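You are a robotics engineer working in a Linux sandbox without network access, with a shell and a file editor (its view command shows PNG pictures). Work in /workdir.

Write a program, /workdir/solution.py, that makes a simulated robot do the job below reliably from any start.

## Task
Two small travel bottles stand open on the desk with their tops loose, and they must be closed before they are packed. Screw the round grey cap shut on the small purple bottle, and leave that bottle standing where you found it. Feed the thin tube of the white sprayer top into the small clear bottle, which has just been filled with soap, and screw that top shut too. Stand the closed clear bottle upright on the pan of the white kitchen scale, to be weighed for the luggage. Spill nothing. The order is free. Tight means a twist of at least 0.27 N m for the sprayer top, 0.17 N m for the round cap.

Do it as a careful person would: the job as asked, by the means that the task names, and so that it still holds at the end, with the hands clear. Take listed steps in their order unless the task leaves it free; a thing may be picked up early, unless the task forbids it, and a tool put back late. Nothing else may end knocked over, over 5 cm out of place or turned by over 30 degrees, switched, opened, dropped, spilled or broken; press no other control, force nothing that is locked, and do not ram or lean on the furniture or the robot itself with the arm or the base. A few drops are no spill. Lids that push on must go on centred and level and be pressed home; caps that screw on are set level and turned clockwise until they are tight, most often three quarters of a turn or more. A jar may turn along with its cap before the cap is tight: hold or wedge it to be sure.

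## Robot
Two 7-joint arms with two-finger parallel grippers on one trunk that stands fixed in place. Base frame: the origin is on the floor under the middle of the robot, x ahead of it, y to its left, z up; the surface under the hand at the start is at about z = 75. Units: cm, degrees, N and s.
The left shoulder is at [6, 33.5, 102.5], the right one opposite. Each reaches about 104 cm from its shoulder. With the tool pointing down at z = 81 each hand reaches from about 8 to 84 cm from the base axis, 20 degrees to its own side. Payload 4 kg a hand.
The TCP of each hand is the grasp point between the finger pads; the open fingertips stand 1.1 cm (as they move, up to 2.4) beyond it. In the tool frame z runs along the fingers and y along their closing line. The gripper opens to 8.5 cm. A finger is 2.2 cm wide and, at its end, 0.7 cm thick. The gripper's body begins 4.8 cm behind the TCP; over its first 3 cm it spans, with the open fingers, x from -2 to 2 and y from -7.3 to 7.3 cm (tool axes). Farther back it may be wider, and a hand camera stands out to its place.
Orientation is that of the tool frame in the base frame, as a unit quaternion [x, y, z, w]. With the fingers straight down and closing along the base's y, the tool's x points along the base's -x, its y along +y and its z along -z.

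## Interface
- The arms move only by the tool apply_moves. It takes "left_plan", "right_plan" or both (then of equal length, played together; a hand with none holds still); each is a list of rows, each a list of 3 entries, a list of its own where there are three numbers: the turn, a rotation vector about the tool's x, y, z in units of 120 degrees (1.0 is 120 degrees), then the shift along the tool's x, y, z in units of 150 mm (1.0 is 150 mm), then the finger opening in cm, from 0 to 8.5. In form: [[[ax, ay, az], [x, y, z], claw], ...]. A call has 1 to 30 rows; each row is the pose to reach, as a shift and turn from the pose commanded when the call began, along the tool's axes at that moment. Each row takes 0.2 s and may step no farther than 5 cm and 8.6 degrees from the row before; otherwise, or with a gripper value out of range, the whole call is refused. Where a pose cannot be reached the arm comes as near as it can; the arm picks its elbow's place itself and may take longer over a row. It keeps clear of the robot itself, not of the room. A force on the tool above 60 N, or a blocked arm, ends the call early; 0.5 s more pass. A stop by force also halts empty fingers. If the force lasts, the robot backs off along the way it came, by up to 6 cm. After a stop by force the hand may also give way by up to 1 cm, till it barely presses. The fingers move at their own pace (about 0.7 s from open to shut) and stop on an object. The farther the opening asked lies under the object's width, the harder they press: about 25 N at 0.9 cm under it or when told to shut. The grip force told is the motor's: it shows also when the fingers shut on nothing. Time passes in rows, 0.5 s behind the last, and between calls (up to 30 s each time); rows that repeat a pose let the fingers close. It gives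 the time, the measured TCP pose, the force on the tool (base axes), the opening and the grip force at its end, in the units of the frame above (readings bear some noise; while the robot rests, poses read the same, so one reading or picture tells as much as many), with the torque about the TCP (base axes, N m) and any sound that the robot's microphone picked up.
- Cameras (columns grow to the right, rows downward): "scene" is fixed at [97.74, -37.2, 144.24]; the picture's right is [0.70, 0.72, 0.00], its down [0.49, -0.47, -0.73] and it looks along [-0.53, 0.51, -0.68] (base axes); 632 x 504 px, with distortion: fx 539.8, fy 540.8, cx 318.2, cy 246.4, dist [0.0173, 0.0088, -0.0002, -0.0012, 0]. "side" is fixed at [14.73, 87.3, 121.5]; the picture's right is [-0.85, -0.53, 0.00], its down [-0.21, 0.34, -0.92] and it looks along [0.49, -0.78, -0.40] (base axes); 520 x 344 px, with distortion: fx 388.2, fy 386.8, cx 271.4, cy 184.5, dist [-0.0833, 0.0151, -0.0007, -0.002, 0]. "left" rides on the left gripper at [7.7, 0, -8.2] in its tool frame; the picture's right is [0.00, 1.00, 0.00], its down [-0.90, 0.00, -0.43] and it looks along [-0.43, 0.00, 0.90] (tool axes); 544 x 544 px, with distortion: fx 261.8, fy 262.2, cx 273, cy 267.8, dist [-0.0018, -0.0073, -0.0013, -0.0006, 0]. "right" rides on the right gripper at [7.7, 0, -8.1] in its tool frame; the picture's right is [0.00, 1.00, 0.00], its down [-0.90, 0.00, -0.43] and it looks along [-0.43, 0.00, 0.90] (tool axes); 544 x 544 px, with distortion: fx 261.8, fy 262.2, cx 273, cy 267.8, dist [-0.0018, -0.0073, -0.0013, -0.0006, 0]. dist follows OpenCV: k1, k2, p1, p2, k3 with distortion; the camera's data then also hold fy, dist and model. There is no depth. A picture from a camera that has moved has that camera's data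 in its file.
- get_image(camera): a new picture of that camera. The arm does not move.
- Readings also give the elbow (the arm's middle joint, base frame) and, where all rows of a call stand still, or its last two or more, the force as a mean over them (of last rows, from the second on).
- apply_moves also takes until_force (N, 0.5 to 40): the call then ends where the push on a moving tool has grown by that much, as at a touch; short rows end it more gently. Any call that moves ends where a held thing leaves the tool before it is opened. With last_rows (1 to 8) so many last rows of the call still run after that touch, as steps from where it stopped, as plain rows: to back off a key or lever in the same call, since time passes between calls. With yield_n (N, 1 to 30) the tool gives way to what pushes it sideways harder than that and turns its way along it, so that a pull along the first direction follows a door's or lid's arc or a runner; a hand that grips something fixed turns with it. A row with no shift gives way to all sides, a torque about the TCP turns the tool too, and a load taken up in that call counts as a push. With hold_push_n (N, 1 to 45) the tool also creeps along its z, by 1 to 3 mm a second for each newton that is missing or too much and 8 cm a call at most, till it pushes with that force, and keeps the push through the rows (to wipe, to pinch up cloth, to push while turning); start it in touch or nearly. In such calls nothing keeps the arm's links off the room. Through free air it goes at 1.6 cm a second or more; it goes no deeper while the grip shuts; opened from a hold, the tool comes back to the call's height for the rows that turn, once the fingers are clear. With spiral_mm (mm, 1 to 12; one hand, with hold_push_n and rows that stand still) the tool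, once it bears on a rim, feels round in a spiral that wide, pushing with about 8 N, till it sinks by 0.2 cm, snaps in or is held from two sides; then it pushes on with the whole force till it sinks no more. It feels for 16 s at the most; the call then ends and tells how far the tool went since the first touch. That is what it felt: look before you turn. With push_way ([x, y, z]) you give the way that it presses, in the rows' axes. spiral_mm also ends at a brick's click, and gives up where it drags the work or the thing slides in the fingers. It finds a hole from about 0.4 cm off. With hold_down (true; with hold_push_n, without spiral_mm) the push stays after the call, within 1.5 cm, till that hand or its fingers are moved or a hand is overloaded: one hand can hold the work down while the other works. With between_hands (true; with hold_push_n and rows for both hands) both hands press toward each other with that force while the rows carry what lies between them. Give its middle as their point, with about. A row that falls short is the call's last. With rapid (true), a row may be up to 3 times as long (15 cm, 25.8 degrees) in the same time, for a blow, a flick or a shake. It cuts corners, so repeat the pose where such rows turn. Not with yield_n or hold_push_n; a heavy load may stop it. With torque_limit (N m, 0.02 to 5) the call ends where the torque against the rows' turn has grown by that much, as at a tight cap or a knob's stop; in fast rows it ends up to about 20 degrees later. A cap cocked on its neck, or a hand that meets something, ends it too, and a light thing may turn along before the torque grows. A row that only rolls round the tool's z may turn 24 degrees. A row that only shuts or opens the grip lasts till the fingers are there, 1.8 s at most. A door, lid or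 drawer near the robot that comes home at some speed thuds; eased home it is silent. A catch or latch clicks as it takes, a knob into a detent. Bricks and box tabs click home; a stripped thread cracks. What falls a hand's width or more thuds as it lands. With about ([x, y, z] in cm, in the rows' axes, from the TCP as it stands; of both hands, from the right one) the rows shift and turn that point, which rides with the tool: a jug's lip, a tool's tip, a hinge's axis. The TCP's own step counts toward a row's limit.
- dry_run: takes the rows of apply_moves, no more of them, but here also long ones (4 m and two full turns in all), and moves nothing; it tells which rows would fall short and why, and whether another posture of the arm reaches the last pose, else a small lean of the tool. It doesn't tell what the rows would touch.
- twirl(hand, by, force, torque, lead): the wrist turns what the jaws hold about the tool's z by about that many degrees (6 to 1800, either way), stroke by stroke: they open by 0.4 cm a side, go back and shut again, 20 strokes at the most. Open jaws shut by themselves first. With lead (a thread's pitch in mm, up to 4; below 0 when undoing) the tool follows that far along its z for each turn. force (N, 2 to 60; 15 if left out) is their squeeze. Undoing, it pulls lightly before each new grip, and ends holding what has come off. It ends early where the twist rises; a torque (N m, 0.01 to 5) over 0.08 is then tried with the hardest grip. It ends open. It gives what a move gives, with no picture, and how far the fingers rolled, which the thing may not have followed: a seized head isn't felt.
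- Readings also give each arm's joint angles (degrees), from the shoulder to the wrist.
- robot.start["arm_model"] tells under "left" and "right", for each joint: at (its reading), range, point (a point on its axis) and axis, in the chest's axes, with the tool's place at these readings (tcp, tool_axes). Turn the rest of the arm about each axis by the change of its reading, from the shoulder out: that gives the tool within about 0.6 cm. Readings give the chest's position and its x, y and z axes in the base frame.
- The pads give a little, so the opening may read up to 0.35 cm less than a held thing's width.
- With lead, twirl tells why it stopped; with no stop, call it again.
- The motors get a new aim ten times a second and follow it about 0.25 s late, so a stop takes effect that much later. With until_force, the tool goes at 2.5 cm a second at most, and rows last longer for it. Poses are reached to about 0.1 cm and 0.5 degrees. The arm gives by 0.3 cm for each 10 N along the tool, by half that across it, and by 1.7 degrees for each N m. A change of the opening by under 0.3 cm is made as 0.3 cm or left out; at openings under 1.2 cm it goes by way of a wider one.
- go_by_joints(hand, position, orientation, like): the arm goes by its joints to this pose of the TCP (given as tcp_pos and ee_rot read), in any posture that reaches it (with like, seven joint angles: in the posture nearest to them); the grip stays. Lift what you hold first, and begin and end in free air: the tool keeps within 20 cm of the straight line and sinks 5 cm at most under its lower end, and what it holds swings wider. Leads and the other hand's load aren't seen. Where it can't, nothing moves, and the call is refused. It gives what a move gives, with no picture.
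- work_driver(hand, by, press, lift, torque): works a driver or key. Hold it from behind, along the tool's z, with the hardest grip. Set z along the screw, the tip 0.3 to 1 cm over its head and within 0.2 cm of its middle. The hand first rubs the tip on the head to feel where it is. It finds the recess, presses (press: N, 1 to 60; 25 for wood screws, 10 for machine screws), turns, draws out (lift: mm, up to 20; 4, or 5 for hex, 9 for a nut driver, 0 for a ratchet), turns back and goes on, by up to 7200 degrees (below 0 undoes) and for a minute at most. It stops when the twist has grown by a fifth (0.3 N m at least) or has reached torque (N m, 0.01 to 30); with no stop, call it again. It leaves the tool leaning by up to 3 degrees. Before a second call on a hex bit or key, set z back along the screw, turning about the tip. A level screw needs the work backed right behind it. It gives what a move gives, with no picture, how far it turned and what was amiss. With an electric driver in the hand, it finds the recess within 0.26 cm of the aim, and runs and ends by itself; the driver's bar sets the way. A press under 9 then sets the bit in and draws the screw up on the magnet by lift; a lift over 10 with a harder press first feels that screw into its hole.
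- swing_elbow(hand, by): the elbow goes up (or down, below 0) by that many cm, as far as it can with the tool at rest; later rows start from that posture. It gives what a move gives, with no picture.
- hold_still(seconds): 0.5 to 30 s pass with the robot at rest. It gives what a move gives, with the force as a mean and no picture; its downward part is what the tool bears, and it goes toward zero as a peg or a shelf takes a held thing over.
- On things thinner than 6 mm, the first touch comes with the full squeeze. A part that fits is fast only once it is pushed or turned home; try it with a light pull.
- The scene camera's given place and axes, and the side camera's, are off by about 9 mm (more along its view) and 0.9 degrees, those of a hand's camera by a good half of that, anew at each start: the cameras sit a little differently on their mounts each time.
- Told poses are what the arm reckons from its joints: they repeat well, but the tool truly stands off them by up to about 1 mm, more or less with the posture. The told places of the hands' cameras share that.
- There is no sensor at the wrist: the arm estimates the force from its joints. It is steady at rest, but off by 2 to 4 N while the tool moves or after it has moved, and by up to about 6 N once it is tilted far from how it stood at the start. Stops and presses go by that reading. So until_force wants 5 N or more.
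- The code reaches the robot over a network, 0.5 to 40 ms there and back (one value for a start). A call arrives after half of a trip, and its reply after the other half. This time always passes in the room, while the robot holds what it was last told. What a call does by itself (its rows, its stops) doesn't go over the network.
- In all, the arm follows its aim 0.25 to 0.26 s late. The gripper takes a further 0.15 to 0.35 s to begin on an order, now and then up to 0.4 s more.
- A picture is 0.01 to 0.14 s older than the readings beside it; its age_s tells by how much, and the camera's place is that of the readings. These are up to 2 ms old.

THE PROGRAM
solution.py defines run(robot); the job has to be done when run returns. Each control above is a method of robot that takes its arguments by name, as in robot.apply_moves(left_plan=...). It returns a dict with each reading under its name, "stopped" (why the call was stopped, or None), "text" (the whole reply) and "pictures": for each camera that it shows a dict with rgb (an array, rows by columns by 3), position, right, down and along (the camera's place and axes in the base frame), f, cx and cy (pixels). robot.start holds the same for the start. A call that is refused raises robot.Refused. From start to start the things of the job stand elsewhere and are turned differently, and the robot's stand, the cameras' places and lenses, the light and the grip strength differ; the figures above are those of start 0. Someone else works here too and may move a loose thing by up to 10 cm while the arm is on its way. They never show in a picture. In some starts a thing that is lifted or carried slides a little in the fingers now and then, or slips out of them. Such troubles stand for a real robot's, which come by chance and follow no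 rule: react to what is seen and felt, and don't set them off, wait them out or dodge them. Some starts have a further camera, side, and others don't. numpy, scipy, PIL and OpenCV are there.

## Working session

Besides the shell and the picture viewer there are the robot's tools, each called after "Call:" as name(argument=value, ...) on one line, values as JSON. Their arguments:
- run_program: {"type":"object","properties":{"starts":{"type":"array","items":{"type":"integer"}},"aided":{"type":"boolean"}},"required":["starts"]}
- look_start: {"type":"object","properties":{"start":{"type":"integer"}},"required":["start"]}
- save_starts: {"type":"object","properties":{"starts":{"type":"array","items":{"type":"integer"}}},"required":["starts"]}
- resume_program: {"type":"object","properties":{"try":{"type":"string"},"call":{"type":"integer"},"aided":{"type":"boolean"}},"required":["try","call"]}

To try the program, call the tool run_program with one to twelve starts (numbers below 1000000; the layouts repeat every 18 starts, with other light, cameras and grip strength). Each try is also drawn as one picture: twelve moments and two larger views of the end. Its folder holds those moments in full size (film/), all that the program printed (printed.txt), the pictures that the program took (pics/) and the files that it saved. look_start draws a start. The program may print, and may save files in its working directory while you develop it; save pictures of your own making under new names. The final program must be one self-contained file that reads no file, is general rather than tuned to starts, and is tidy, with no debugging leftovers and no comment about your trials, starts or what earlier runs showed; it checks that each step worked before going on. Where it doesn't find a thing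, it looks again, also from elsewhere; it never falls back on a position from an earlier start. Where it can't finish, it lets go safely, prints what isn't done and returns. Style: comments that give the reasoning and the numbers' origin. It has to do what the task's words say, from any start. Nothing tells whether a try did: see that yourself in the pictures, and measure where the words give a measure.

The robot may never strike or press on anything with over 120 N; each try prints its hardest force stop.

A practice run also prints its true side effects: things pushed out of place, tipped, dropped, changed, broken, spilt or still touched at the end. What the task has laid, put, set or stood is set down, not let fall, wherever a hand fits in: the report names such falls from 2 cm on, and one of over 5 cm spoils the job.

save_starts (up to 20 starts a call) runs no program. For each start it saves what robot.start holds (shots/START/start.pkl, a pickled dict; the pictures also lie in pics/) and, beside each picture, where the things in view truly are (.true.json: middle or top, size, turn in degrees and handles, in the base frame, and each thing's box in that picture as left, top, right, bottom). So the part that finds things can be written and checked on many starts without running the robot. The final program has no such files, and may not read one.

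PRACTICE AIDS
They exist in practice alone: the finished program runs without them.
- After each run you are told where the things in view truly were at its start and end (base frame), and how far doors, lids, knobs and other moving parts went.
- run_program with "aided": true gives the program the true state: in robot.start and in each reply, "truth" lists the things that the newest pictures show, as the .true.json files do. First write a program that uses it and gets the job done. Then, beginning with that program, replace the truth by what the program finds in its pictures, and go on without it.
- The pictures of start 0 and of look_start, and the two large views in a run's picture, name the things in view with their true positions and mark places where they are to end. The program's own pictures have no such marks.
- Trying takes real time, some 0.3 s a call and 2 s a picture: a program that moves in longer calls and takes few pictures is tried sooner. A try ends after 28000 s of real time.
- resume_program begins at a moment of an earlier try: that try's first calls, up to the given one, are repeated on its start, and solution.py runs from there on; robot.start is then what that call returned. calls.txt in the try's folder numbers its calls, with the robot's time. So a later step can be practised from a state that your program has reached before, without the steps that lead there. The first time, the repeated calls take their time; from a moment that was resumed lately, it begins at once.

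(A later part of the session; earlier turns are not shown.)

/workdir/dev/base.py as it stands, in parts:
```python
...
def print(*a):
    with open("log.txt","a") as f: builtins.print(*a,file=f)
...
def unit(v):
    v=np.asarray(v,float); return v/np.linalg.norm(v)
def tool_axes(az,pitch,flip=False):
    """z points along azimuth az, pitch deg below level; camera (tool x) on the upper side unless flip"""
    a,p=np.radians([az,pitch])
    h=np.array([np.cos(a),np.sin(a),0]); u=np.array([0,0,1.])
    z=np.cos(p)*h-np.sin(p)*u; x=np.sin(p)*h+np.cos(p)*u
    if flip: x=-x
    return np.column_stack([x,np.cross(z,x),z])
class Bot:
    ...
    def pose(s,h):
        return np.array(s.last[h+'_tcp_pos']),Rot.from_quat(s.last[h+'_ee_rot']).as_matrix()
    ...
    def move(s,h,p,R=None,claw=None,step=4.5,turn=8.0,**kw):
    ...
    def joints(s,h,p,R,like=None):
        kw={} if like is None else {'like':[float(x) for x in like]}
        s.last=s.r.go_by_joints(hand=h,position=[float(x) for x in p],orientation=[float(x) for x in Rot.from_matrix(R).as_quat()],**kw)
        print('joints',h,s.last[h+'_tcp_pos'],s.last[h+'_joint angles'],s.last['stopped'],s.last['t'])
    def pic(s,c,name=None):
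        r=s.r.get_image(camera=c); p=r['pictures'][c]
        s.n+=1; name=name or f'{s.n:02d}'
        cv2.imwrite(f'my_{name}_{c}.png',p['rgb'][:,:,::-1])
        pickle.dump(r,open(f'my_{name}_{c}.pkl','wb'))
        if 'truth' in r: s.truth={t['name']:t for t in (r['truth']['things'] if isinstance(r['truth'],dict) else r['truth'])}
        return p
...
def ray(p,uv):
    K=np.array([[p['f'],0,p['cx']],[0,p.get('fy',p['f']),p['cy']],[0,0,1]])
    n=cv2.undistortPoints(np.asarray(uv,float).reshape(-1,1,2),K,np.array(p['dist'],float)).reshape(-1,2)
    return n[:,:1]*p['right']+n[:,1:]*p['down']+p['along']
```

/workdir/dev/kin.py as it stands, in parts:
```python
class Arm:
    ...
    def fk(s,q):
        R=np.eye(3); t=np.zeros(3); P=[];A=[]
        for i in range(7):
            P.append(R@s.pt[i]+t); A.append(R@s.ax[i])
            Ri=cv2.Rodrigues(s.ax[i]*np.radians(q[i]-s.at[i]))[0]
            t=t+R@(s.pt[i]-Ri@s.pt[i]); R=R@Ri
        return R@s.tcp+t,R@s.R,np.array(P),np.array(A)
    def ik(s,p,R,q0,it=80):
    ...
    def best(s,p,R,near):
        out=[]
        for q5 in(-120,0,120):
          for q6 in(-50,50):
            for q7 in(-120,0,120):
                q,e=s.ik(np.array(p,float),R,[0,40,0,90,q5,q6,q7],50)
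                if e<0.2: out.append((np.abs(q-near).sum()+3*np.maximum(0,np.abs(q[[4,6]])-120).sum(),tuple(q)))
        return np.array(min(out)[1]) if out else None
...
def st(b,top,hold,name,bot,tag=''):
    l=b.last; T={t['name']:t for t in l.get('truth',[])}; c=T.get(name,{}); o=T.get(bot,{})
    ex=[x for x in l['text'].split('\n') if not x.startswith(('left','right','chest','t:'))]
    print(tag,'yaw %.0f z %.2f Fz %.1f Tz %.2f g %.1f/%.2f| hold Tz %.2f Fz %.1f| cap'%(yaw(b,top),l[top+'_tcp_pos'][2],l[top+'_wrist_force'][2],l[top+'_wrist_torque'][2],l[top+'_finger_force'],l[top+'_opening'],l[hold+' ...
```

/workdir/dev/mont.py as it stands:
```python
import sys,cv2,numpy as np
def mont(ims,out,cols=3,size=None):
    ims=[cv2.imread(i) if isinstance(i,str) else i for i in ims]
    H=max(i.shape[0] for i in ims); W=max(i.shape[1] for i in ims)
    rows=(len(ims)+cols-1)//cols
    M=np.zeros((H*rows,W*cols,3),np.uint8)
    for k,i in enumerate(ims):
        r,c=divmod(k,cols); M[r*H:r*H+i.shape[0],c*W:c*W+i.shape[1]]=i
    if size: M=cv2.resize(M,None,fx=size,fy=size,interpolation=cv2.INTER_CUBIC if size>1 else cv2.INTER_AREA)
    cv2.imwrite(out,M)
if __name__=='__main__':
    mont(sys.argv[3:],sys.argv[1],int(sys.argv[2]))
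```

```bash
cd /workdir; cut -c1-290 $(ls -d runs/* | tail -1)/log.txt | grep -v '^left\|^chest'
```

```text
move right [ 58.2 -18.   84.6] err 0.10 stop None F [0.2, 0.4, 2.0] q [24.1, 42.9, 14.4, 82.7, -12.1, 55.8, -26.6] t 70.5
grip right 0 -> 2.43 25.5 [-0.8, -0.7, -0.2]
shut yaw -20 z 84.51 Fz -0.2 Tz 0.02 g 25.5/2.43| hold Tz 0.08 Fz 3.5| cap [58.1, -18.0, 80.2] 97.0 0 bot -168.0 
turn yaw -100 z 84.45 Fz 5.0 Tz -0.24 g 24.4/2.43| hold Tz 0.20 Fz 4.0| cap [58.2, -18.0, 80.1] 17.0 0 bot -168.0 
open yaw -100 z 84.45 Fz 1.5 Tz -0.18 g 0.0/3.65| hold Tz 0.14 Fz 4.5| cap [58.1, -18.0, 80.1] 17.0 0 bot -168.0 
shut yaw -20 z 84.27 Fz 0.7 Tz -0.29 g 25.1/2.43| hold Tz 0.11 Fz 4.4| cap [58.1, -18.0, 80.1] 17.0 0 bot -168.0 
turn yaw -100 z 84.20 Fz 5.3 Tz -0.23 g 25.0/2.43| hold Tz 0.01 Fz 3.0| cap [58.2, -18.0, 80.0] -63.0 0 bot -168.0 
open yaw -100 z 84.21 Fz 1.8 Tz -0.31 g 0.1/3.65| hold Tz -0.03 Fz 3.6| cap [58.1, -18.0, 80.1] -63.0 0 bot -168.0 
shut yaw -20 z 84.15 Fz 1.2 Tz -0.13 g 25.1/2.43| hold Tz -0.09 Fz 3.3| cap [58.1, -18.0, 80.1] -63.0 0 bot -168.0 
turn yaw -100 z 84.07 Fz 5.4 Tz -0.05 g 24.9/2.43| hold Tz 0.10 Fz 3.2| cap [58.2, -17.9, 80.0] -143.0 0 bot -168.0 
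open yaw -100 z 84.06 Fz 0.5 Tz 0.06 g 0.0/3.65| hold Tz 0.24 Fz 3.7| cap [58.1, -18.0, 80.0] -143.0 0 bot -168.0 
shut yaw -20 z 84.16 Fz 0.9 Tz -0.05 g 24.9/2.43| hold Tz 0.06 Fz 3.7| cap [58.2, -18.0, 80.0] -143.0 0 bot -168.0 
turn yaw -100 z 84.10 Fz 4.9 Tz -0.19 g 25.0/2.43| hold Tz 0.26 Fz 3.1| cap [58.2, -17.9, 79.9] 137.0 1 bot -168.0 
open yaw -100 z 84.12 Fz 2.0 Tz -0.14 g 0.1/3.65| hold Tz 0.25 Fz 3.5| cap [58.1, -18.0, 79.9] 136.0 0 bot -168.0 
shut yaw -20 z 84.11 Fz 1.6 Tz -0.13 g 25.4/2.40| hold Tz 0.36 Fz 3.6| cap [58.2, -17.9, 79.9] 136.0 0 bot -168.0 
turn yaw -100 z 84.04 Fz 4.0 Tz -0.05 g 24.9/2.40| hold Tz 0.38 Fz 3.2| cap [58.2, -17.9, 79.9] 56.0 1 bot -168.0 
open yaw -100 z 84.04 Fz 0.0 Tz 0.02 g 0.0/3.58| hold Tz 0.16 Fz 4.2| cap [58.1, -18.0, 79.9] 56.0 0 bot -168.0 
shut yaw -20 z 84.08 Fz -0.6 Tz 0.00 g 24.6/2.40| hold Tz 0.13 Fz 4.4| cap [58.1, -18.0, 79.9] 56.0 0 bot -168.0 
turn yaw -100 z 83.99 Fz 4.5 Tz -0.12 g 25.2/2.40| hold Tz 0.29 Fz 3.0| cap [58.2, -18.0, 79.8] -24.0 0 bot -168.0 
open yaw -100 z 84.00 Fz 0.9 Tz 0.00 g 0.0/3.65| hold Tz 0.07 Fz 3.4| cap [58.1, -18.0, 79.8] -24.0 0 bot -168.0 
shut yaw -20 z 83.97 Fz -0.2 Tz -0.20 g 24.8/2.40| hold Tz 0.09 Fz 3.3| cap [58.1, -18.0, 79.8] -24.0 0 bot -168.0 
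twirl yaw -60 z 83.94 Fz -1.4 Tz -0.08 g 0.0/3.58| hold Tz -0.04 Fz 3.7| cap [58.1, -18.0, 79.8] -63.0 0 bot -168.0 fingers rolled: 40.0 strokes: 1
t: 120.8
right_tcp_pos: [58.18, -18.01, 83.94]
right_ee_rot: [0.865, -0.502, 0.002, -0.001]
right_wrist_force: [1.1, -0.3, -1.4]
right_mean force: [0.23, -0.9, -1.05]
right_wrist_torque: [0.15, 0.14, -0.08]
right_opening: 3.58
right_finger_force: 0.0
right_joint angles: [-8.3, 52.3, -46.6, 81.6, 40.2, 63.2, -105.7]
right_elbow: [38.49, -38.5, 128.63]
fingers rolled: 40.0
strokes: 1
move right [ 58.2 -18.  100. ] err 0.09 stop None F [0.7, 0.6, 1.1] q [-8.3, 42.8, -51.6, 66.9, 32.5, 84.1, -98.5] t 122.9
grip left 6.5 -> 6.56 0.0 [-0.4, 1.9, 3.3]
move right [ 45 -25 105] err 0.05 stop None F [0.7, -0.3, -0.1] q [-36.2, 28.9, -74.0, 89.5, 27.7, 82.8, -59.5] t 126.7
move right [ 45 -25 105] err 0.13 stop None F [-0.4, 0.0, -0.5] q [6.7, 25.8, -47.9, 95.9, 50.6, 94.8, -134.6] t 128.9
move right [ 58 -25 105] err 0.14 stop None F [-0.5, -1.8, -2.1] q [8.1, 38.8, -42.0, 73.5, 59.5, 98.0, -121.0] t 130.2
```

```bash
cd /workdir && grep -n twirl runs/010_start0/calls.txt; cat > dev/e8.py <<'E'
def run(robot):
    b=Bot(robot); b.claw={'left':0,'right':3.6}; S=lambda t='':st(b,'right','left','sprayer top','travel spray bottle',t)
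    W=np.array([58.15,-18,75.]); R0=tool_axes(-60+40,90)
    g=W+[0,0,9.0]
    for k in range(5):
        b.last=robot.apply_moves(right_plan=b.rows('right',g,R0,turn=20))
        b.last=robot.apply_moves(right_plan=[[[0,0,0],[0,0,0],0]]); S('shut')
        rows=[[[0,0,10*(i+1)/120],[0,0,0],0] for i in range(8)]
        b.last=robot.apply_moves(right_plan=rows,hold_push_n=5); S('turn')
        b.last=robot.apply_moves(right_plan=[[[0,0,0],[0,0,0],3.6]]); S('open'); b.claw['right']=3.6
    b.last=robot.apply_moves(right_plan=b.rows('right',g,R0,turn=20))
    b.last=robot.twirl(hand='right',by=40,force=25,torque=0.3,lead=3); S('twirl')
    b.last=robot.apply_moves(right_plan=b.rows('right',g,R0,turn=20))
    b.last=robot.twirl(hand='right',by=40,force=60,torque=0.6,lead=3); S('twirl')
    b.last=robot.apply_moves(right_plan=b.rows('right',g,R0,turn=20))
    b.last=robot.twirl(hand='right',by=200,force=60,torque=0.35); S('twirl')
    b.pic('right','done'); b.pic('left','done')
E
cat dev/base.py dev/kin.py dev/e8.py > solution.py; cd runs/010_start0;  python3 ../../dev/mont.py /tmp/a.png 3 my_room1_right.png my_room2_right.png my_g1_right.png
```

```text
87:87 120.8 s twirl
```

View /tmp/a.png

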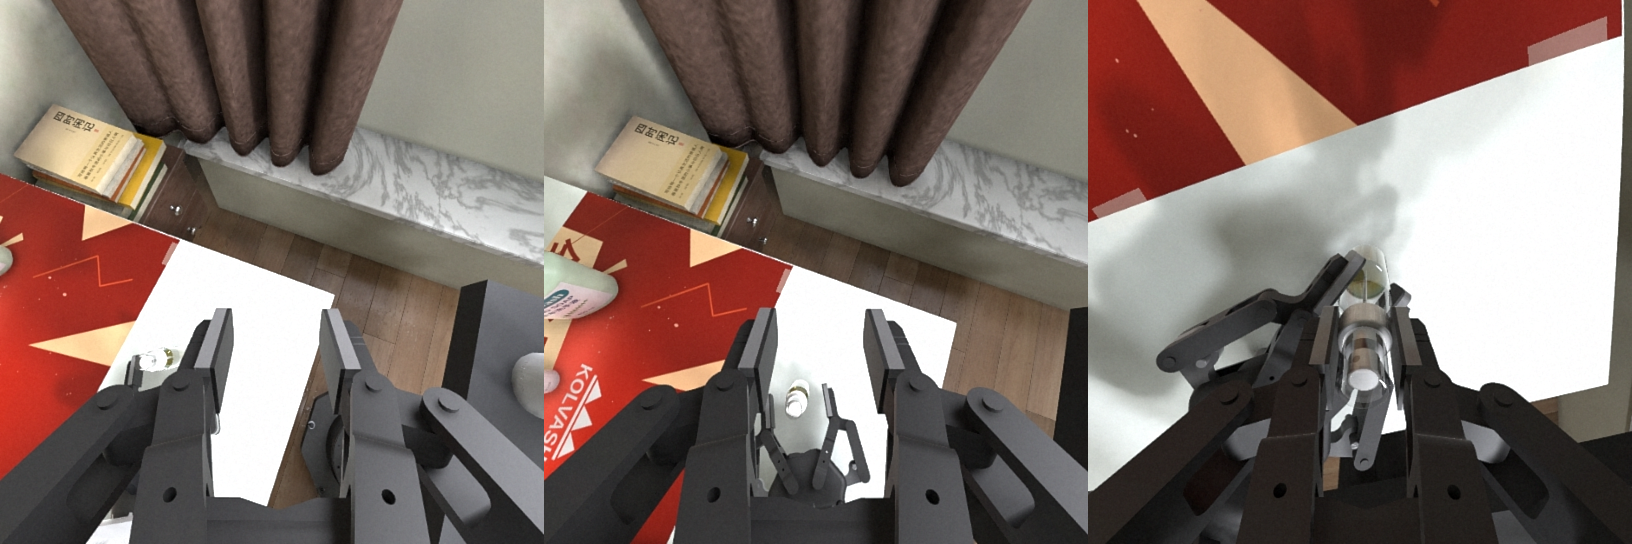

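Call:
resume_program(try="runs/010_start0", call=87, aided=true)

```text
start 0: the program ran to its end; ended at 193 s after 28 calls; force stops 0; side effects: travel is still touched; picture: runs/011_start0/film.png
truly, at the start (base frame, cm): cooling lotion bottle middle [61.6, 26.1, 78.7], turned -15.0 degrees; travel spray bottle middle [71.3, -15.9, 78.9], turned -140.0 degrees; kitchen scale pan top [59.8, 47.2, 76.8], turned -90.0 degrees; round cap middle [52.0, -7.0, 76.5], turned -90.0 degrees; clear sprayer hood middle [66.5, -2.1, 76.1], turned -24.0 degrees; sprayer button middle [66.5, -2.2, 76.1], slid to -0.0 (shut 0.0, open 0.4); sprayer top middle [69.1, 1.7, 76.6], turned -24.0 degrees; kitchen scale tare button middle [49.4, 41.7, 76.9], slid to -0.0 (shut 0.0, open 0.2)
truly, at the end (base frame, cm): cooling lotion bottle middle [61.6, 26.1, 78.7], turned -15.0 degrees; travel spray bottle middle [58.1, -18.0, 78.9], turned -169.0 degrees; kitchen scale pan top [59.8, 47.2, 76.8], turned -90.0 degrees; sprayer button middle [58.1, -17.9, 84.5], slid to -0.0 (shut 0.0, open 0.4); clear sprayer hood middle [58.1, -17.9, 84.4], turned -84.0 degrees; sprayer top middle [58.1, -18.0, 79.8], turned -84.0 degrees; round cap middle [51.8, -6.7, 76.5], turned -90.0 degrees; right desk drawer middle [59.0, -0.3, 64.9], slid to 0.0 (shut 0.0, open 35.0); hand soap bottle middle [93.4, -19.3, 82.8], turned -132.0 degrees; hand soap bottle collar middle [93.4, -19.3, 83.6], turned -132.0 degrees; hand soap pump middle [92.6, -18.6, 93.7], slid to -0.0 (shut 0.0, open 1.3); pointed cap middle [92.6, -6.5, 84.1], turned -90.0 degrees; saline bottle middle [92.6, -6.5, 78.7], turned -90.0 degrees
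truly, parts that move: sprayer button slides from 0 (shut) to 4 (open) mm: -0 at the start, -0 to -0 on the way, -0 at the end; kitchen scale tare button slides from 0 (shut) to 2 (open) mm: -0 at the start, -0 to -0 on the way, -0 at the end; right desk drawer slides from 0 (shut) to 350 (open) mm: 0 at the start, 0 to 0 on the way, 0 at the end; hand soap pump slides from 0 (shut) to 13 (open) mm: -0 at the start, -0 to -0 on the way, -0 at the end
```

```bash
cd /workdir; cut -c1-330 $(ls -d runs/* | tail -1)/log.txt | grep -v '^left\|^chest'; cat > /tmp/t.py <<'E'
exec(open('dev/base.py').read()+open('dev/kin.py').read()); import builtins; print=builtins.print
P=[pickle.load(open(f'runs/010_start0/my_room{k}_right.pkl','rb'))['pictures']['right'] for k in(1,2)]
def tri(a,b):
    A=np.zeros((3,3));B=np.zeros(3)
    for p,u in zip(P,(a,b)):
        d=unit(ray(p,u)[0]);M=np.eye(3)-np.outer(d,d);A+=M;B+=M@p['position']
    return np.round(np.linalg.solve(A,B))
print('curtain',tri((325,174),(902-544,185)),tri((244,153),(822-544,165)),'sill back',tri((358,124),(937-544,133)),'desk corner',tri((334,295),(957-544,323)),'books',tri((166,140),(749-544,154)),tri((57,105),(636-544,116)))
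E
python3 /tmp/t.py
```

```text
shut yaw -20 z 83.99 Fz -0.3 Tz -0.12 g 24.4/2.43| hold Tz 0.00 Fz 3.9| cap [58.1, -18.0, 79.8] -63.0 0 bot -168.0 
turn yaw -99 z 83.94 Fz 3.9 Tz 0.15 g 25.0/2.43| hold Tz -0.31 Fz 2.2| cap [58.2, -18.0, 79.8] -85.0 0 bot -169.0 
open yaw -99 z 83.95 Fz 0.2 Tz -0.26 g 0.0/3.65| hold Tz -0.07 Fz 2.8| cap [58.1, -18.0, 79.8] -84.0 0 bot -169.0 
shut yaw -20 z 83.72 Fz 0.6 Tz -0.14 g 24.4/2.43| hold Tz -0.02 Fz 2.9| cap [58.1, -18.0, 79.8] -84.0 0 bot -169.0 
turn yaw -100 z 83.71 Fz 4.2 Tz 0.32 g 24.9/2.43| hold Tz -0.47 Fz 3.1| cap [58.1, -18.1, 79.8] -85.0 0 bot -170.0 
open yaw -100 z 83.71 Fz 0.2 Tz -0.25 g 0.3/3.65| hold Tz 0.06 Fz 2.0| cap [58.1, -18.0, 79.8] -84.0 0 bot -169.0 
shut yaw -21 z 83.75 Fz 0.0 Tz -0.07 g 24.9/2.43| hold Tz 0.12 Fz 2.5| cap [58.1, -18.1, 79.8] -84.0 0 bot -169.0 
turn yaw -100 z 83.72 Fz 5.4 Tz 0.31 g 25.2/2.43| hold Tz 0.00 Fz 2.1| cap [58.3, -17.8, 79.8] -85.0 0 bot -170.0 
open yaw -99 z 83.72 Fz -0.8 Tz -0.10 g 0.0/3.65| hold Tz 0.03 Fz 4.0| cap [58.1, -18.0, 79.8] -84.0 0 bot -170.0 
shut yaw -21 z 83.82 Fz 1.5 Tz -0.16 g 24.5/2.43| hold Tz 0.18 Fz 3.2| cap [58.3, -17.8, 79.8] -84.0 0 bot -169.0 
turn yaw -100 z 83.78 Fz 2.8 Tz 0.37 g 24.8/2.43| hold Tz -0.36 Fz 4.3| cap [58.3, -17.8, 79.8] -86.0 0 bot -171.0 
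open yaw -101 z 83.66 Fz 0.1 Tz -0.21 g 0.1/3.65| hold Tz -0.32 Fz 4.3| cap [58.1, -18.0, 79.8] -85.0 1 bot -170.0 
shut yaw -20 z 83.98 Fz -0.1 Tz -0.07 g 24.8/2.43| hold Tz -0.37 Fz 4.4| cap [58.1, -18.0, 79.8] -85.0 1 bot -170.0 
turn yaw -99 z 83.85 Fz 4.1 Tz 0.34 g 24.9/2.43| hold Tz -0.24 Fz 3.7| cap [58.2, -17.9, 79.8] -86.0 0 bot -171.0 
open yaw -100 z 83.86 Fz 1.0 Tz -0.01 g 0.0/3.65| hold Tz -0.21 Fz 2.9| cap [58.1, -18.0, 79.8] -85.0 1 bot -171.0 
twirl yaw -23 z 83.84 Fz -0.9 Tz -0.25 g 0.0/3.71| hold Tz 0.20 Fz 2.6| cap [58.1, -18.0, 79.8] -83.0 1 bot -169.0 fingers rolled: 1.0 strokes: 2 stopped: the twist at the wrist rose to the torque asked for
twirl yaw -60 z 84.06 Fz 1.5 Tz -0.13 g 0.0/3.71| hold Tz 0.06 Fz 1.5| cap [58.1, -18.0, 79.8] -84.0 0 bot -169.0 fingers rolled: 40.0 strokes: 1
twirl yaw -34 z 83.98 Fz 0.5 Tz -0.18 g 0.1/3.71| hold Tz 0.10 Fz 4.0| cap [58.1, -18.0, 79.8] -84.0 0 bot -169.0 fingers rolled: 2.0 strokes: 2 stopped: the twist at the wrist rose to the torque asked for
curtain [ 48. -81.  39.] [ 74. -75.  45.] sill back [ 43. -98.  45.] desk corner [ 39. -34.  76.] books [ 90. -63.  57.] [120. -61.  61.]
```

```bash
cd /workdir && cat > dev/e9.py <<'E'
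def run(robot):
    b=Bot(robot); b.claw={'left':6.5,'right':0}
    robot.start.setdefault('arm_model',pickle.load(open('/workdir/shots/0/start.pkl','rb'))['arm_model'])
    b.move('left',[48,20,105],tool_axes(-30,70))
    a=Arm(robot.start,'right')
    q0=np.array(b.last['right_joint angles']); q1=np.array([-35,23,-20,99,-50,58,-76.])
    def go(q,tag):
        p,R,_,_=a.fk(q); t=time.time()
        try: b.joints('right',p,R,q); print(tag,'ok',np.round(q),round(time.time()-t,1)); return True
        except robot.Refused as e: print(tag,'REF',np.round(q),e,round(time.time()-t,1))
    go(q1,'direct')
    for f in (.25,.5,.75,1): go(q0+f*(q1-q0),f)
    rng=np.random.default_rng(0)
    b.move('right',[55,-20,100],tool_axes(0,60))
    for k in range(14):
        p=np.array([rng.uniform(45,65),rng.uniform(-30,-5),rng.uniform(95,105)]); az=rng.uniform(-20,90); pi=rng.uniform(20,90); fl=rng.random()<.4
        q=a.best(p,tool_axes(az,pi,fl),np.array(b.last['right_joint angles']))
        if q is not None: go(q,(round(az),round(pi),fl))
E
cat dev/base.py dev/kin.py dev/e9.py > solution.py
```

```text
(no output)
```

Call:
resume_program(try="runs/007_start0", call=23)

```text
start 0: the program ran to its end; ended at 113 s after 21 calls; force stops 0; side effects: travel/cap is still touched; picture: runs/012_start0/film.png
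truly, at the start (base frame, cm): cooling lotion bottle middle [61.6, 26.1, 78.7], turned -15.0 degrees; travel spray bottle middle [71.3, -15.9, 78.9], turned -140.0 degrees; kitchen scale pan top [59.8, 47.2, 76.8], turned -90.0 degrees; round cap middle [52.0, -7.0, 76.5], turned -90.0 degrees; clear sprayer hood middle [66.5, -2.1, 76.1], turned -24.0 degrees; sprayer button middle [66.5, -2.2, 76.1], slid to -0.0 (shut 0.0, open 0.4); sprayer top middle [69.1, 1.7, 76.6], turned -24.0 degrees; kitchen scale tare button middle [49.4, 41.7, 76.9], slid to -0.0 (shut 0.0, open 0.2)
truly, at the end (base frame, cm): cooling lotion bottle middle [61.6, 26.1, 78.7], turned -15.0 degrees; travel spray bottle middle [58.1, -18.0, 78.9], turned -168.0 degrees; kitchen scale pan top [59.8, 47.2, 76.8], turned -90.0 degrees; sprayer top middle [66.8, -16.6, 100.9], turned -65.0 degrees; sprayer button middle [62.8, -19.2, 101.4], slid to -0.0 (shut 0.0, open 0.4); clear sprayer hood middle [63.0, -19.1, 101.4], turned -65.0 degrees; hand soap pump middle [92.6, -18.6, 93.7], slid to -0.0 (shut 0.0, open 1.3); round cap middle [51.9, -6.9, 76.5], turned -90.0 degrees; hand soap bottle collar middle [93.4, -19.3, 83.6], turned -132.0 degrees; kitchen scale tare button middle [49.4, 41.7, 76.9], slid to -0.0 (shut 0.0, open 0.2); hand soap bottle middle [93.4, -19.3, 82.8], turned -132.0 degrees; pointed cap middle [92.6, -6.5, 84.1], turned -90.0 degrees; saline bottle middle [92.6, -6.5, 78.7], turned -90.0 degrees; kitchen scale middle [58.0, 47.2, 75.9], turned -90.0 degrees; right desk drawer middle [59.0, -0.3, 64.9], slid to 0.0 (shut 0.0, open 35.0)
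truly, parts that move: sprayer button slides from 0 (shut) to 4 (open) mm: -0 at the start, -0 to -0 on the way, -0 at the end; kitchen scale tare button slides from 0 (shut) to 2 (open) mm: -0 at the start, -0 to -0 on the way, -0 at the end; right desk drawer slides from 0 (shut) to 350 (open) mm: 0 at the start, 0 to 0 on the way, 0 at the end; hand soap pump slides from 0 (shut) to 13 (open) mm: -0 at the start, -0 to -0 on the way, -0 at the end
```

```bash
cd /workdir; cut -c1-130 $(ls -d runs/* | tail -1)/log.txt
```

```text
move left [ 48  20 105] err 0.12 stop None F [-1.5, -0.6, -0.4] q [-48.4, 28.2, -88.9, 102.0, 35.2, 59.6, -18.4] t 38.1
direct REF [-35.  23. -20.  99. -50.  58. -76.] it found no way there; nothing moved 0.3
joints right [65.9, -9.55, 94.88] [-10.1, 38.1, -26.6, 92.8, -36.2, 27.2, 33.2] None 40.7
0.25 ok [-10.  38. -27.  93. -36.  27.  33.] 3.3
joints right [63.73, -16.69, 97.77] [-18.3, 33.0, -24.0, 95.0, -41.4, 37.4, -2.8] None 43.2
0.5 ok [-18.  33. -25.  95. -40.  37.  -4.] 3.4
joints right [60.78, -22.54, 101.35] [-25.2, 27.8, -20.0, 96.9, -46.5, 48.6, -38.8] None 45.8
0.75 ok [-27.  28. -22.  97. -45.  48. -40.] 3.3
joints right [57.39, -27.32, 105.55] [-33.2, 22.6, -17.3, 99.1, -51.1, 58.9, -75.0] None 48.3
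1 ok [-35.  23. -20.  99. -50.  58. -76.] 4.1
move right [ 55 -20 100] err 0.07 stop None F [0.0, 1.0, 1.0] q [6.7, 13.9, -17.4, 108.6, 28.3, 33.1, -43.1] t 52.2
joints right [57.75, -23.26, 95.34] [8.3, 27.1, -9.5, 90.9, 14.9, 52.4, -42.8] None 54.0
(-18, 77, False) ok [  8.  27. -10.  91.  15.  53. -43.] 2.9
joints right [57.17, -11.75, 100.43] [12.3, 31.6, -6.3, 72.9, -8.8, 70.4, -111.9] None 58.4
(83, 77, True) ok [  11.   32.   -9.   73.   -7.   70. -113.] 6.1
joints right [62.15, -29.13, 102.29] [0.7, 29.4, -6.3, 72.5, 4.7, 69.0, -8.0] None 64.5
(-1, 80, False) ok [ 1. 29. -6. 73.  4. 69. -8.] 8.7
joints right [50.99, -19.42, 95.3] [16.5, 16.1, -9.6, 111.6, 25.7, 35.4, -50.6] None 67.6
(-6, 67, False) ok [ 14.  16. -12. 112.  27.  35. -52.] 4.1
joints right [57.35, -20.41, 104.9] [-5.5, 29.1, -11.1, 72.0, -16.9, 77.5, 87.1] None 75.4
(88, 68, False) ok [ -5.  29. -10.  72. -18.  78.  88.] 10.9
joints right [58.77, -20.25, 96.38] [-6.8, 26.1, -6.2, 99.1, -38.4, 44.3, -93.5] None 86.1
(59, 57, True) ok [ -8.  26.  -7.  99. -38.  44. -94.] 15.2
joints right [54.77, -7.73, 104.35] [66.9, 17.9, 48.4, 99.1, -17.7, 39.5, -173.1] None 91.0
(19, 60, True) ok [  68.   18.   50.   99.  -19.   40. -172.] 6.7
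(78, 36, False) REF [ -9.  34.  11.  97. 117. -75. -51.] it found no way there; nothing moved 0.4
(6, 81, True) REF [ 38.  18.   7.  89.   2.  65. 154.] it found no way there; nothing moved 0.8
joints right [51.7, -26.24, 99.46] [11.8, 32.2, 52.0, 112.7, -74.2, 89.1, -39.5] None 100.2
(68, 36, True) ok [ 14.  34.  55. 112. -75.  92. -39.] 11.0
(44, 41, False) REF [ -7.  19.  10. 127. -87.  44. 133.] it found no way there; nothing moved 0.5
joints right [48.99, -6.45, 98.67] [66.4, 20.5, 30.7, 101.4, 12.1, 43.5, -55.0] None 105.8
(-8, 64, False) ok [ 66.  20.  30. 102.  13.  43. -55.] 6.2
joints right [53.84, -6.1, 99.98] [48.3, 19.0, 24.3, 100.2, -12.8, 36.4, 8.3] None 109.9
(27, 63, False) ok [ 49.  19.  25. 100. -14.  36.   9.] 5.7
joints right [63.99, -18.47, 102.57] [14.4, 22.1, 11.7, 92.5, -32.1, 40.8, 50.3] None 112.8
(35, 57, False) ok [ 15.  22.  12.  93. -32.  41.  50.] 4.0
```

```bash
cd /workdir; cat > /tmp/t.py <<'E'
exec(open('dev/base.py').read()); import builtins; print=builtins.print
import sys; sys.path.insert(0,'dev'); from mont import mont
ims=[]
for i in range(18):
    s=pickle.load(open(f'shots/{i}/start.pkl','rb'))
    o=[]
    for h in('left','right'):
        p=s['pictures'][h]; P=np.array(s[h+'_tcp_pos']);R=Rot.from_quat(s[h+'_ee_rot']).as_matrix()
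        o+=[np.round(R.T@(p['position']-P),2),np.round(R.T@p['along'],3),p['f']]
    print(i,*o,s['pictures']['left']['dist'],s['left_opening'])
for f in ['runs/002_start0/my_cap_right.pkl']:
    p=pickle.load(open(f,'rb'))['pictures']['right']
    im=(255*(p['rgb'][300:544,40:510,::-1]/255.)**0.5).astype(np.uint8); im=cv2.resize(im,None,fx=3,fy=3,interpolation=cv2.INTER_CUBIC)
    cv2.imwrite('/tmp/a.png',im)
E
python3 /tmp/t.py
```

```text
0 [ 7.8   0.07 -8.24] [-0.431 -0.     0.902] 261.8 [ 7.63  0.06 -8.05] [-0.432 -0.001  0.902] 261.8 [-0.0018 -0.0073 -0.0013 -0.0006  0.    ] 8.51
1 [ 7.62 -0.12 -8.25] [-0.431 -0.001  0.902] 261.8 [ 7.79 -0.03 -8.05] [-0.432 -0.001  0.902] 261.8 [-0.0018 -0.0073 -0.0013 -0.0006  0.    ] 8.51
2 [ 7.79 -0.03 -8.22] [-0.431  0.002  0.903] 261.8 [ 7.71  0.05 -8.09] [-0.431  0.002  0.902] 261.8 [-0.0018 -0.0073 -0.0013 -0.0006  0.    ] 8.52
3 [ 7.84 -0.01 -8.23] [-0.431 -0.001  0.902] 261.8 [ 7.64  0.06 -8.07] [-0.43   0.     0.903] 261.8 [-0.0018 -0.0073 -0.0013 -0.0006  0.    ] 8.5
4 [ 7.7  -0.11 -8.22] [-0.43   0.001  0.903] 261.8 [ 7.75 -0.01 -8.07] [-0.43   0.     0.903] 261.8 [-0.0018 -0.0073 -0.0013 -0.0006  0.    ] 8.53
5 [ 7.75  0.14 -8.28] [-0.428  0.     0.904] 261.8 [ 7.58 -0.01 -8.07] [-0.428  0.     0.904] 261.8 [-0.0018 -0.0073 -0.0013 -0.0006  0.    ] 8.52
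6 [ 7.78  0.1  -8.21] [-0.43  -0.001  0.903] 261.8 [ 7.61  0.05 -8.07] [-0.43  -0.001  0.903] 261.8 [-0.0018 -0.0073 -0.0013 -0.0006  0.    ] 8.52
7 [ 7.78 -0.02 -8.23] [-0.432  0.001  0.902] 261.8 [ 7.7   0.08 -8.08] [-0.432 -0.     0.902] 261.8 [-0.0018 -0.0073 -0.0013 -0.0006  0.    ] 8.53
8 [ 7.77  0.07 -8.26] [-0.429 -0.001  0.903] 261.8 [ 7.6   0.   -8.07] [-0.43  -0.001  0.903] 261.8 [-0.0018 -0.0073 -0.0013 -0.0006  0.    ] 8.53
9 [ 7.57  0.05 -8.23] [-0.431  0.     0.902] 261.8 [ 7.7  -0.09 -8.09] [-0.43  -0.001  0.903] 261.8 [-0.0018 -0.0073 -0.0013 -0.0006  0.    ] 8.51
10 [ 7.72 -0.1  -8.23] [-0.43  -0.001  0.903] 261.8 [ 7.73  0.04 -8.1 ] [-0.429 -0.001  0.903] 261.8 [-0.0018 -0.0073 -0.0013 -0.0006  0.    ] 8.52
11 [ 7.79 -0.08 -8.24] [-0.432 -0.001  0.902] 261.8 [ 7.7   0.06 -8.1 ] [-0.432  0.     0.902] 261.8 [-0.0018 -0.0073 -0.0013 -0.0006  0.    ] 8.5
12 [ 7.81  0.1  -8.27] [-0.431 -0.001  0.902] 261.8 [ 7.6   0.07 -8.03] [-0.431 -0.001  0.902] 261.8 [-0.0018 -0.0073 -0.0013 -0.0006  0.    ] 8.51
13 [ 7.81 -0.08 -8.29] [-0.43   0.001  0.903] 261.8 [ 7.68  0.11 -8.04] [-0.43   0.001  0.903] 261.8 [-0.0018 -0.0073 -0.0013 -0.0006  0.    ] 8.52
14 [ 7.7   0.1  -8.25] [-0.43   0.     0.903] 261.8 [ 7.62 -0.04 -8.06] [-0.432 -0.     0.902] 261.8 [-0.0018 -0.0073 -0.0013 -0.0006  0.    ] 8.53
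15 [ 7.6   0.07 -8.23] [-0.431 -0.     0.903] 261.8 [ 7.65 -0.08 -8.07] [-0.43  -0.001  0.903] 261.8 [-0.0018 -0.0073 -0.0013 -0.0006  0.    ] 8.53
16 [ 7.62  0.07 -8.21] [-0.43  -0.     0.903] 261.8 [ 7.72 -0.08 -8.06] [-0.43  -0.     0.903] 261.8 [-0.0018 -0.0073 -0.0013 -0.0006  0.    ] 8.53
17 [ 7.79 -0.02 -8.22] [-0.43  -0.     0.903] 261.8 [ 7.62  0.1  -8.07] [-0.43  -0.002  0.903] 261.8 [-0.0018 -0.0073 -0.0013 -0.0006  0.    ] 8.53
```

View /tmp/a.png

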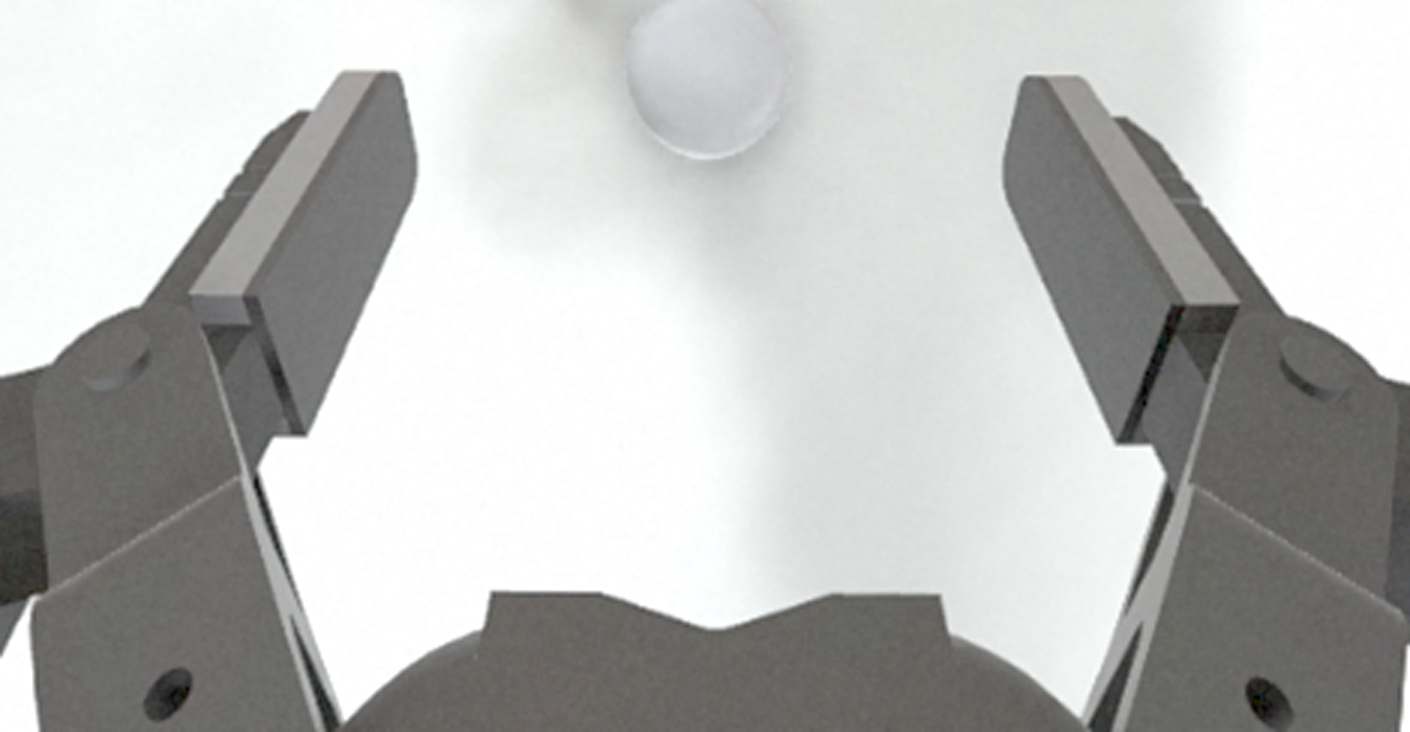

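```bash
cd /workdir && cat > dev/e10.py <<'E'
def run(robot):
    b=Bot(robot); t0=time.time()
    A={h:Arm(robot.start,h) for h in('left','right')}
    def both(goal):
        paths={}
        for h in goal:
            q0=np.array(b.last[h+'_joint angles']); q1,e=A[h].ik(np.array(goal[h][0],float),goal[h][1],[0,30,0,100,0,30,0],60)
            paths[h]=(q0,q1)
        n=int(max(np.abs(q1-q0).max() for q0,q1 in paths.values())/6.5)+3
        k=0
        while k<n:
            m=min(n,k+30); kw={}
            for h,(q0,q1) in paths.items():
                p0,R0=b.pose(h); rows=[]
                for j in range(k+1,m+1):
                    p,R,_,_=A[h].fk(q0+(q1-q0)*j/n)
                    rows.append([list(Rot.from_matrix(R0.T@R).as_rotvec(degrees=True)/120),list(R0.T@(p-p0)/15),8.5])
                kw[h+'_plan']=rows
            b.last=robot.apply_moves(**kw); k=m
        for h in goal: print(h,np.round(paths[h][1]),b.last[h+'_joint angles'],b.last[h+'_tcp_pos'],b.last['t'],round(time.time()-t0,1))
    def pics(name,cams):
        for c in cams:
            r=robot.get_image(camera=c); p=r['pictures'][c]
            pickle.dump(dict(pic=p,cam=c,read={k:v for k,v in b.last.items() if k not in('pictures','text')},truth=r.get('truth')),open(f'v_{name}_{c}.pkl','wb'))
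        print('pics',round(time.time()-t0,1))
    both({'left':([40,24,97],tool_axes(0,60)),'right':([40,-19,97],tool_axes(0,60))}); pics('near',['left','right','scene'])
    both({'left':([52,20,92],tool_axes(0,60)),'right':([52,-19,92],tool_axes(0,60))}); pics('mid',['left','right'])
    both({'left':([65,14,90],tool_axes(0,60)),'right':([65,-19,90],tool_axes(0,60))}); pics('far',['left','right'])
E
cat dev/base.py dev/kin.py dev/e10.py > solution.py
```

```text
(no output)
```

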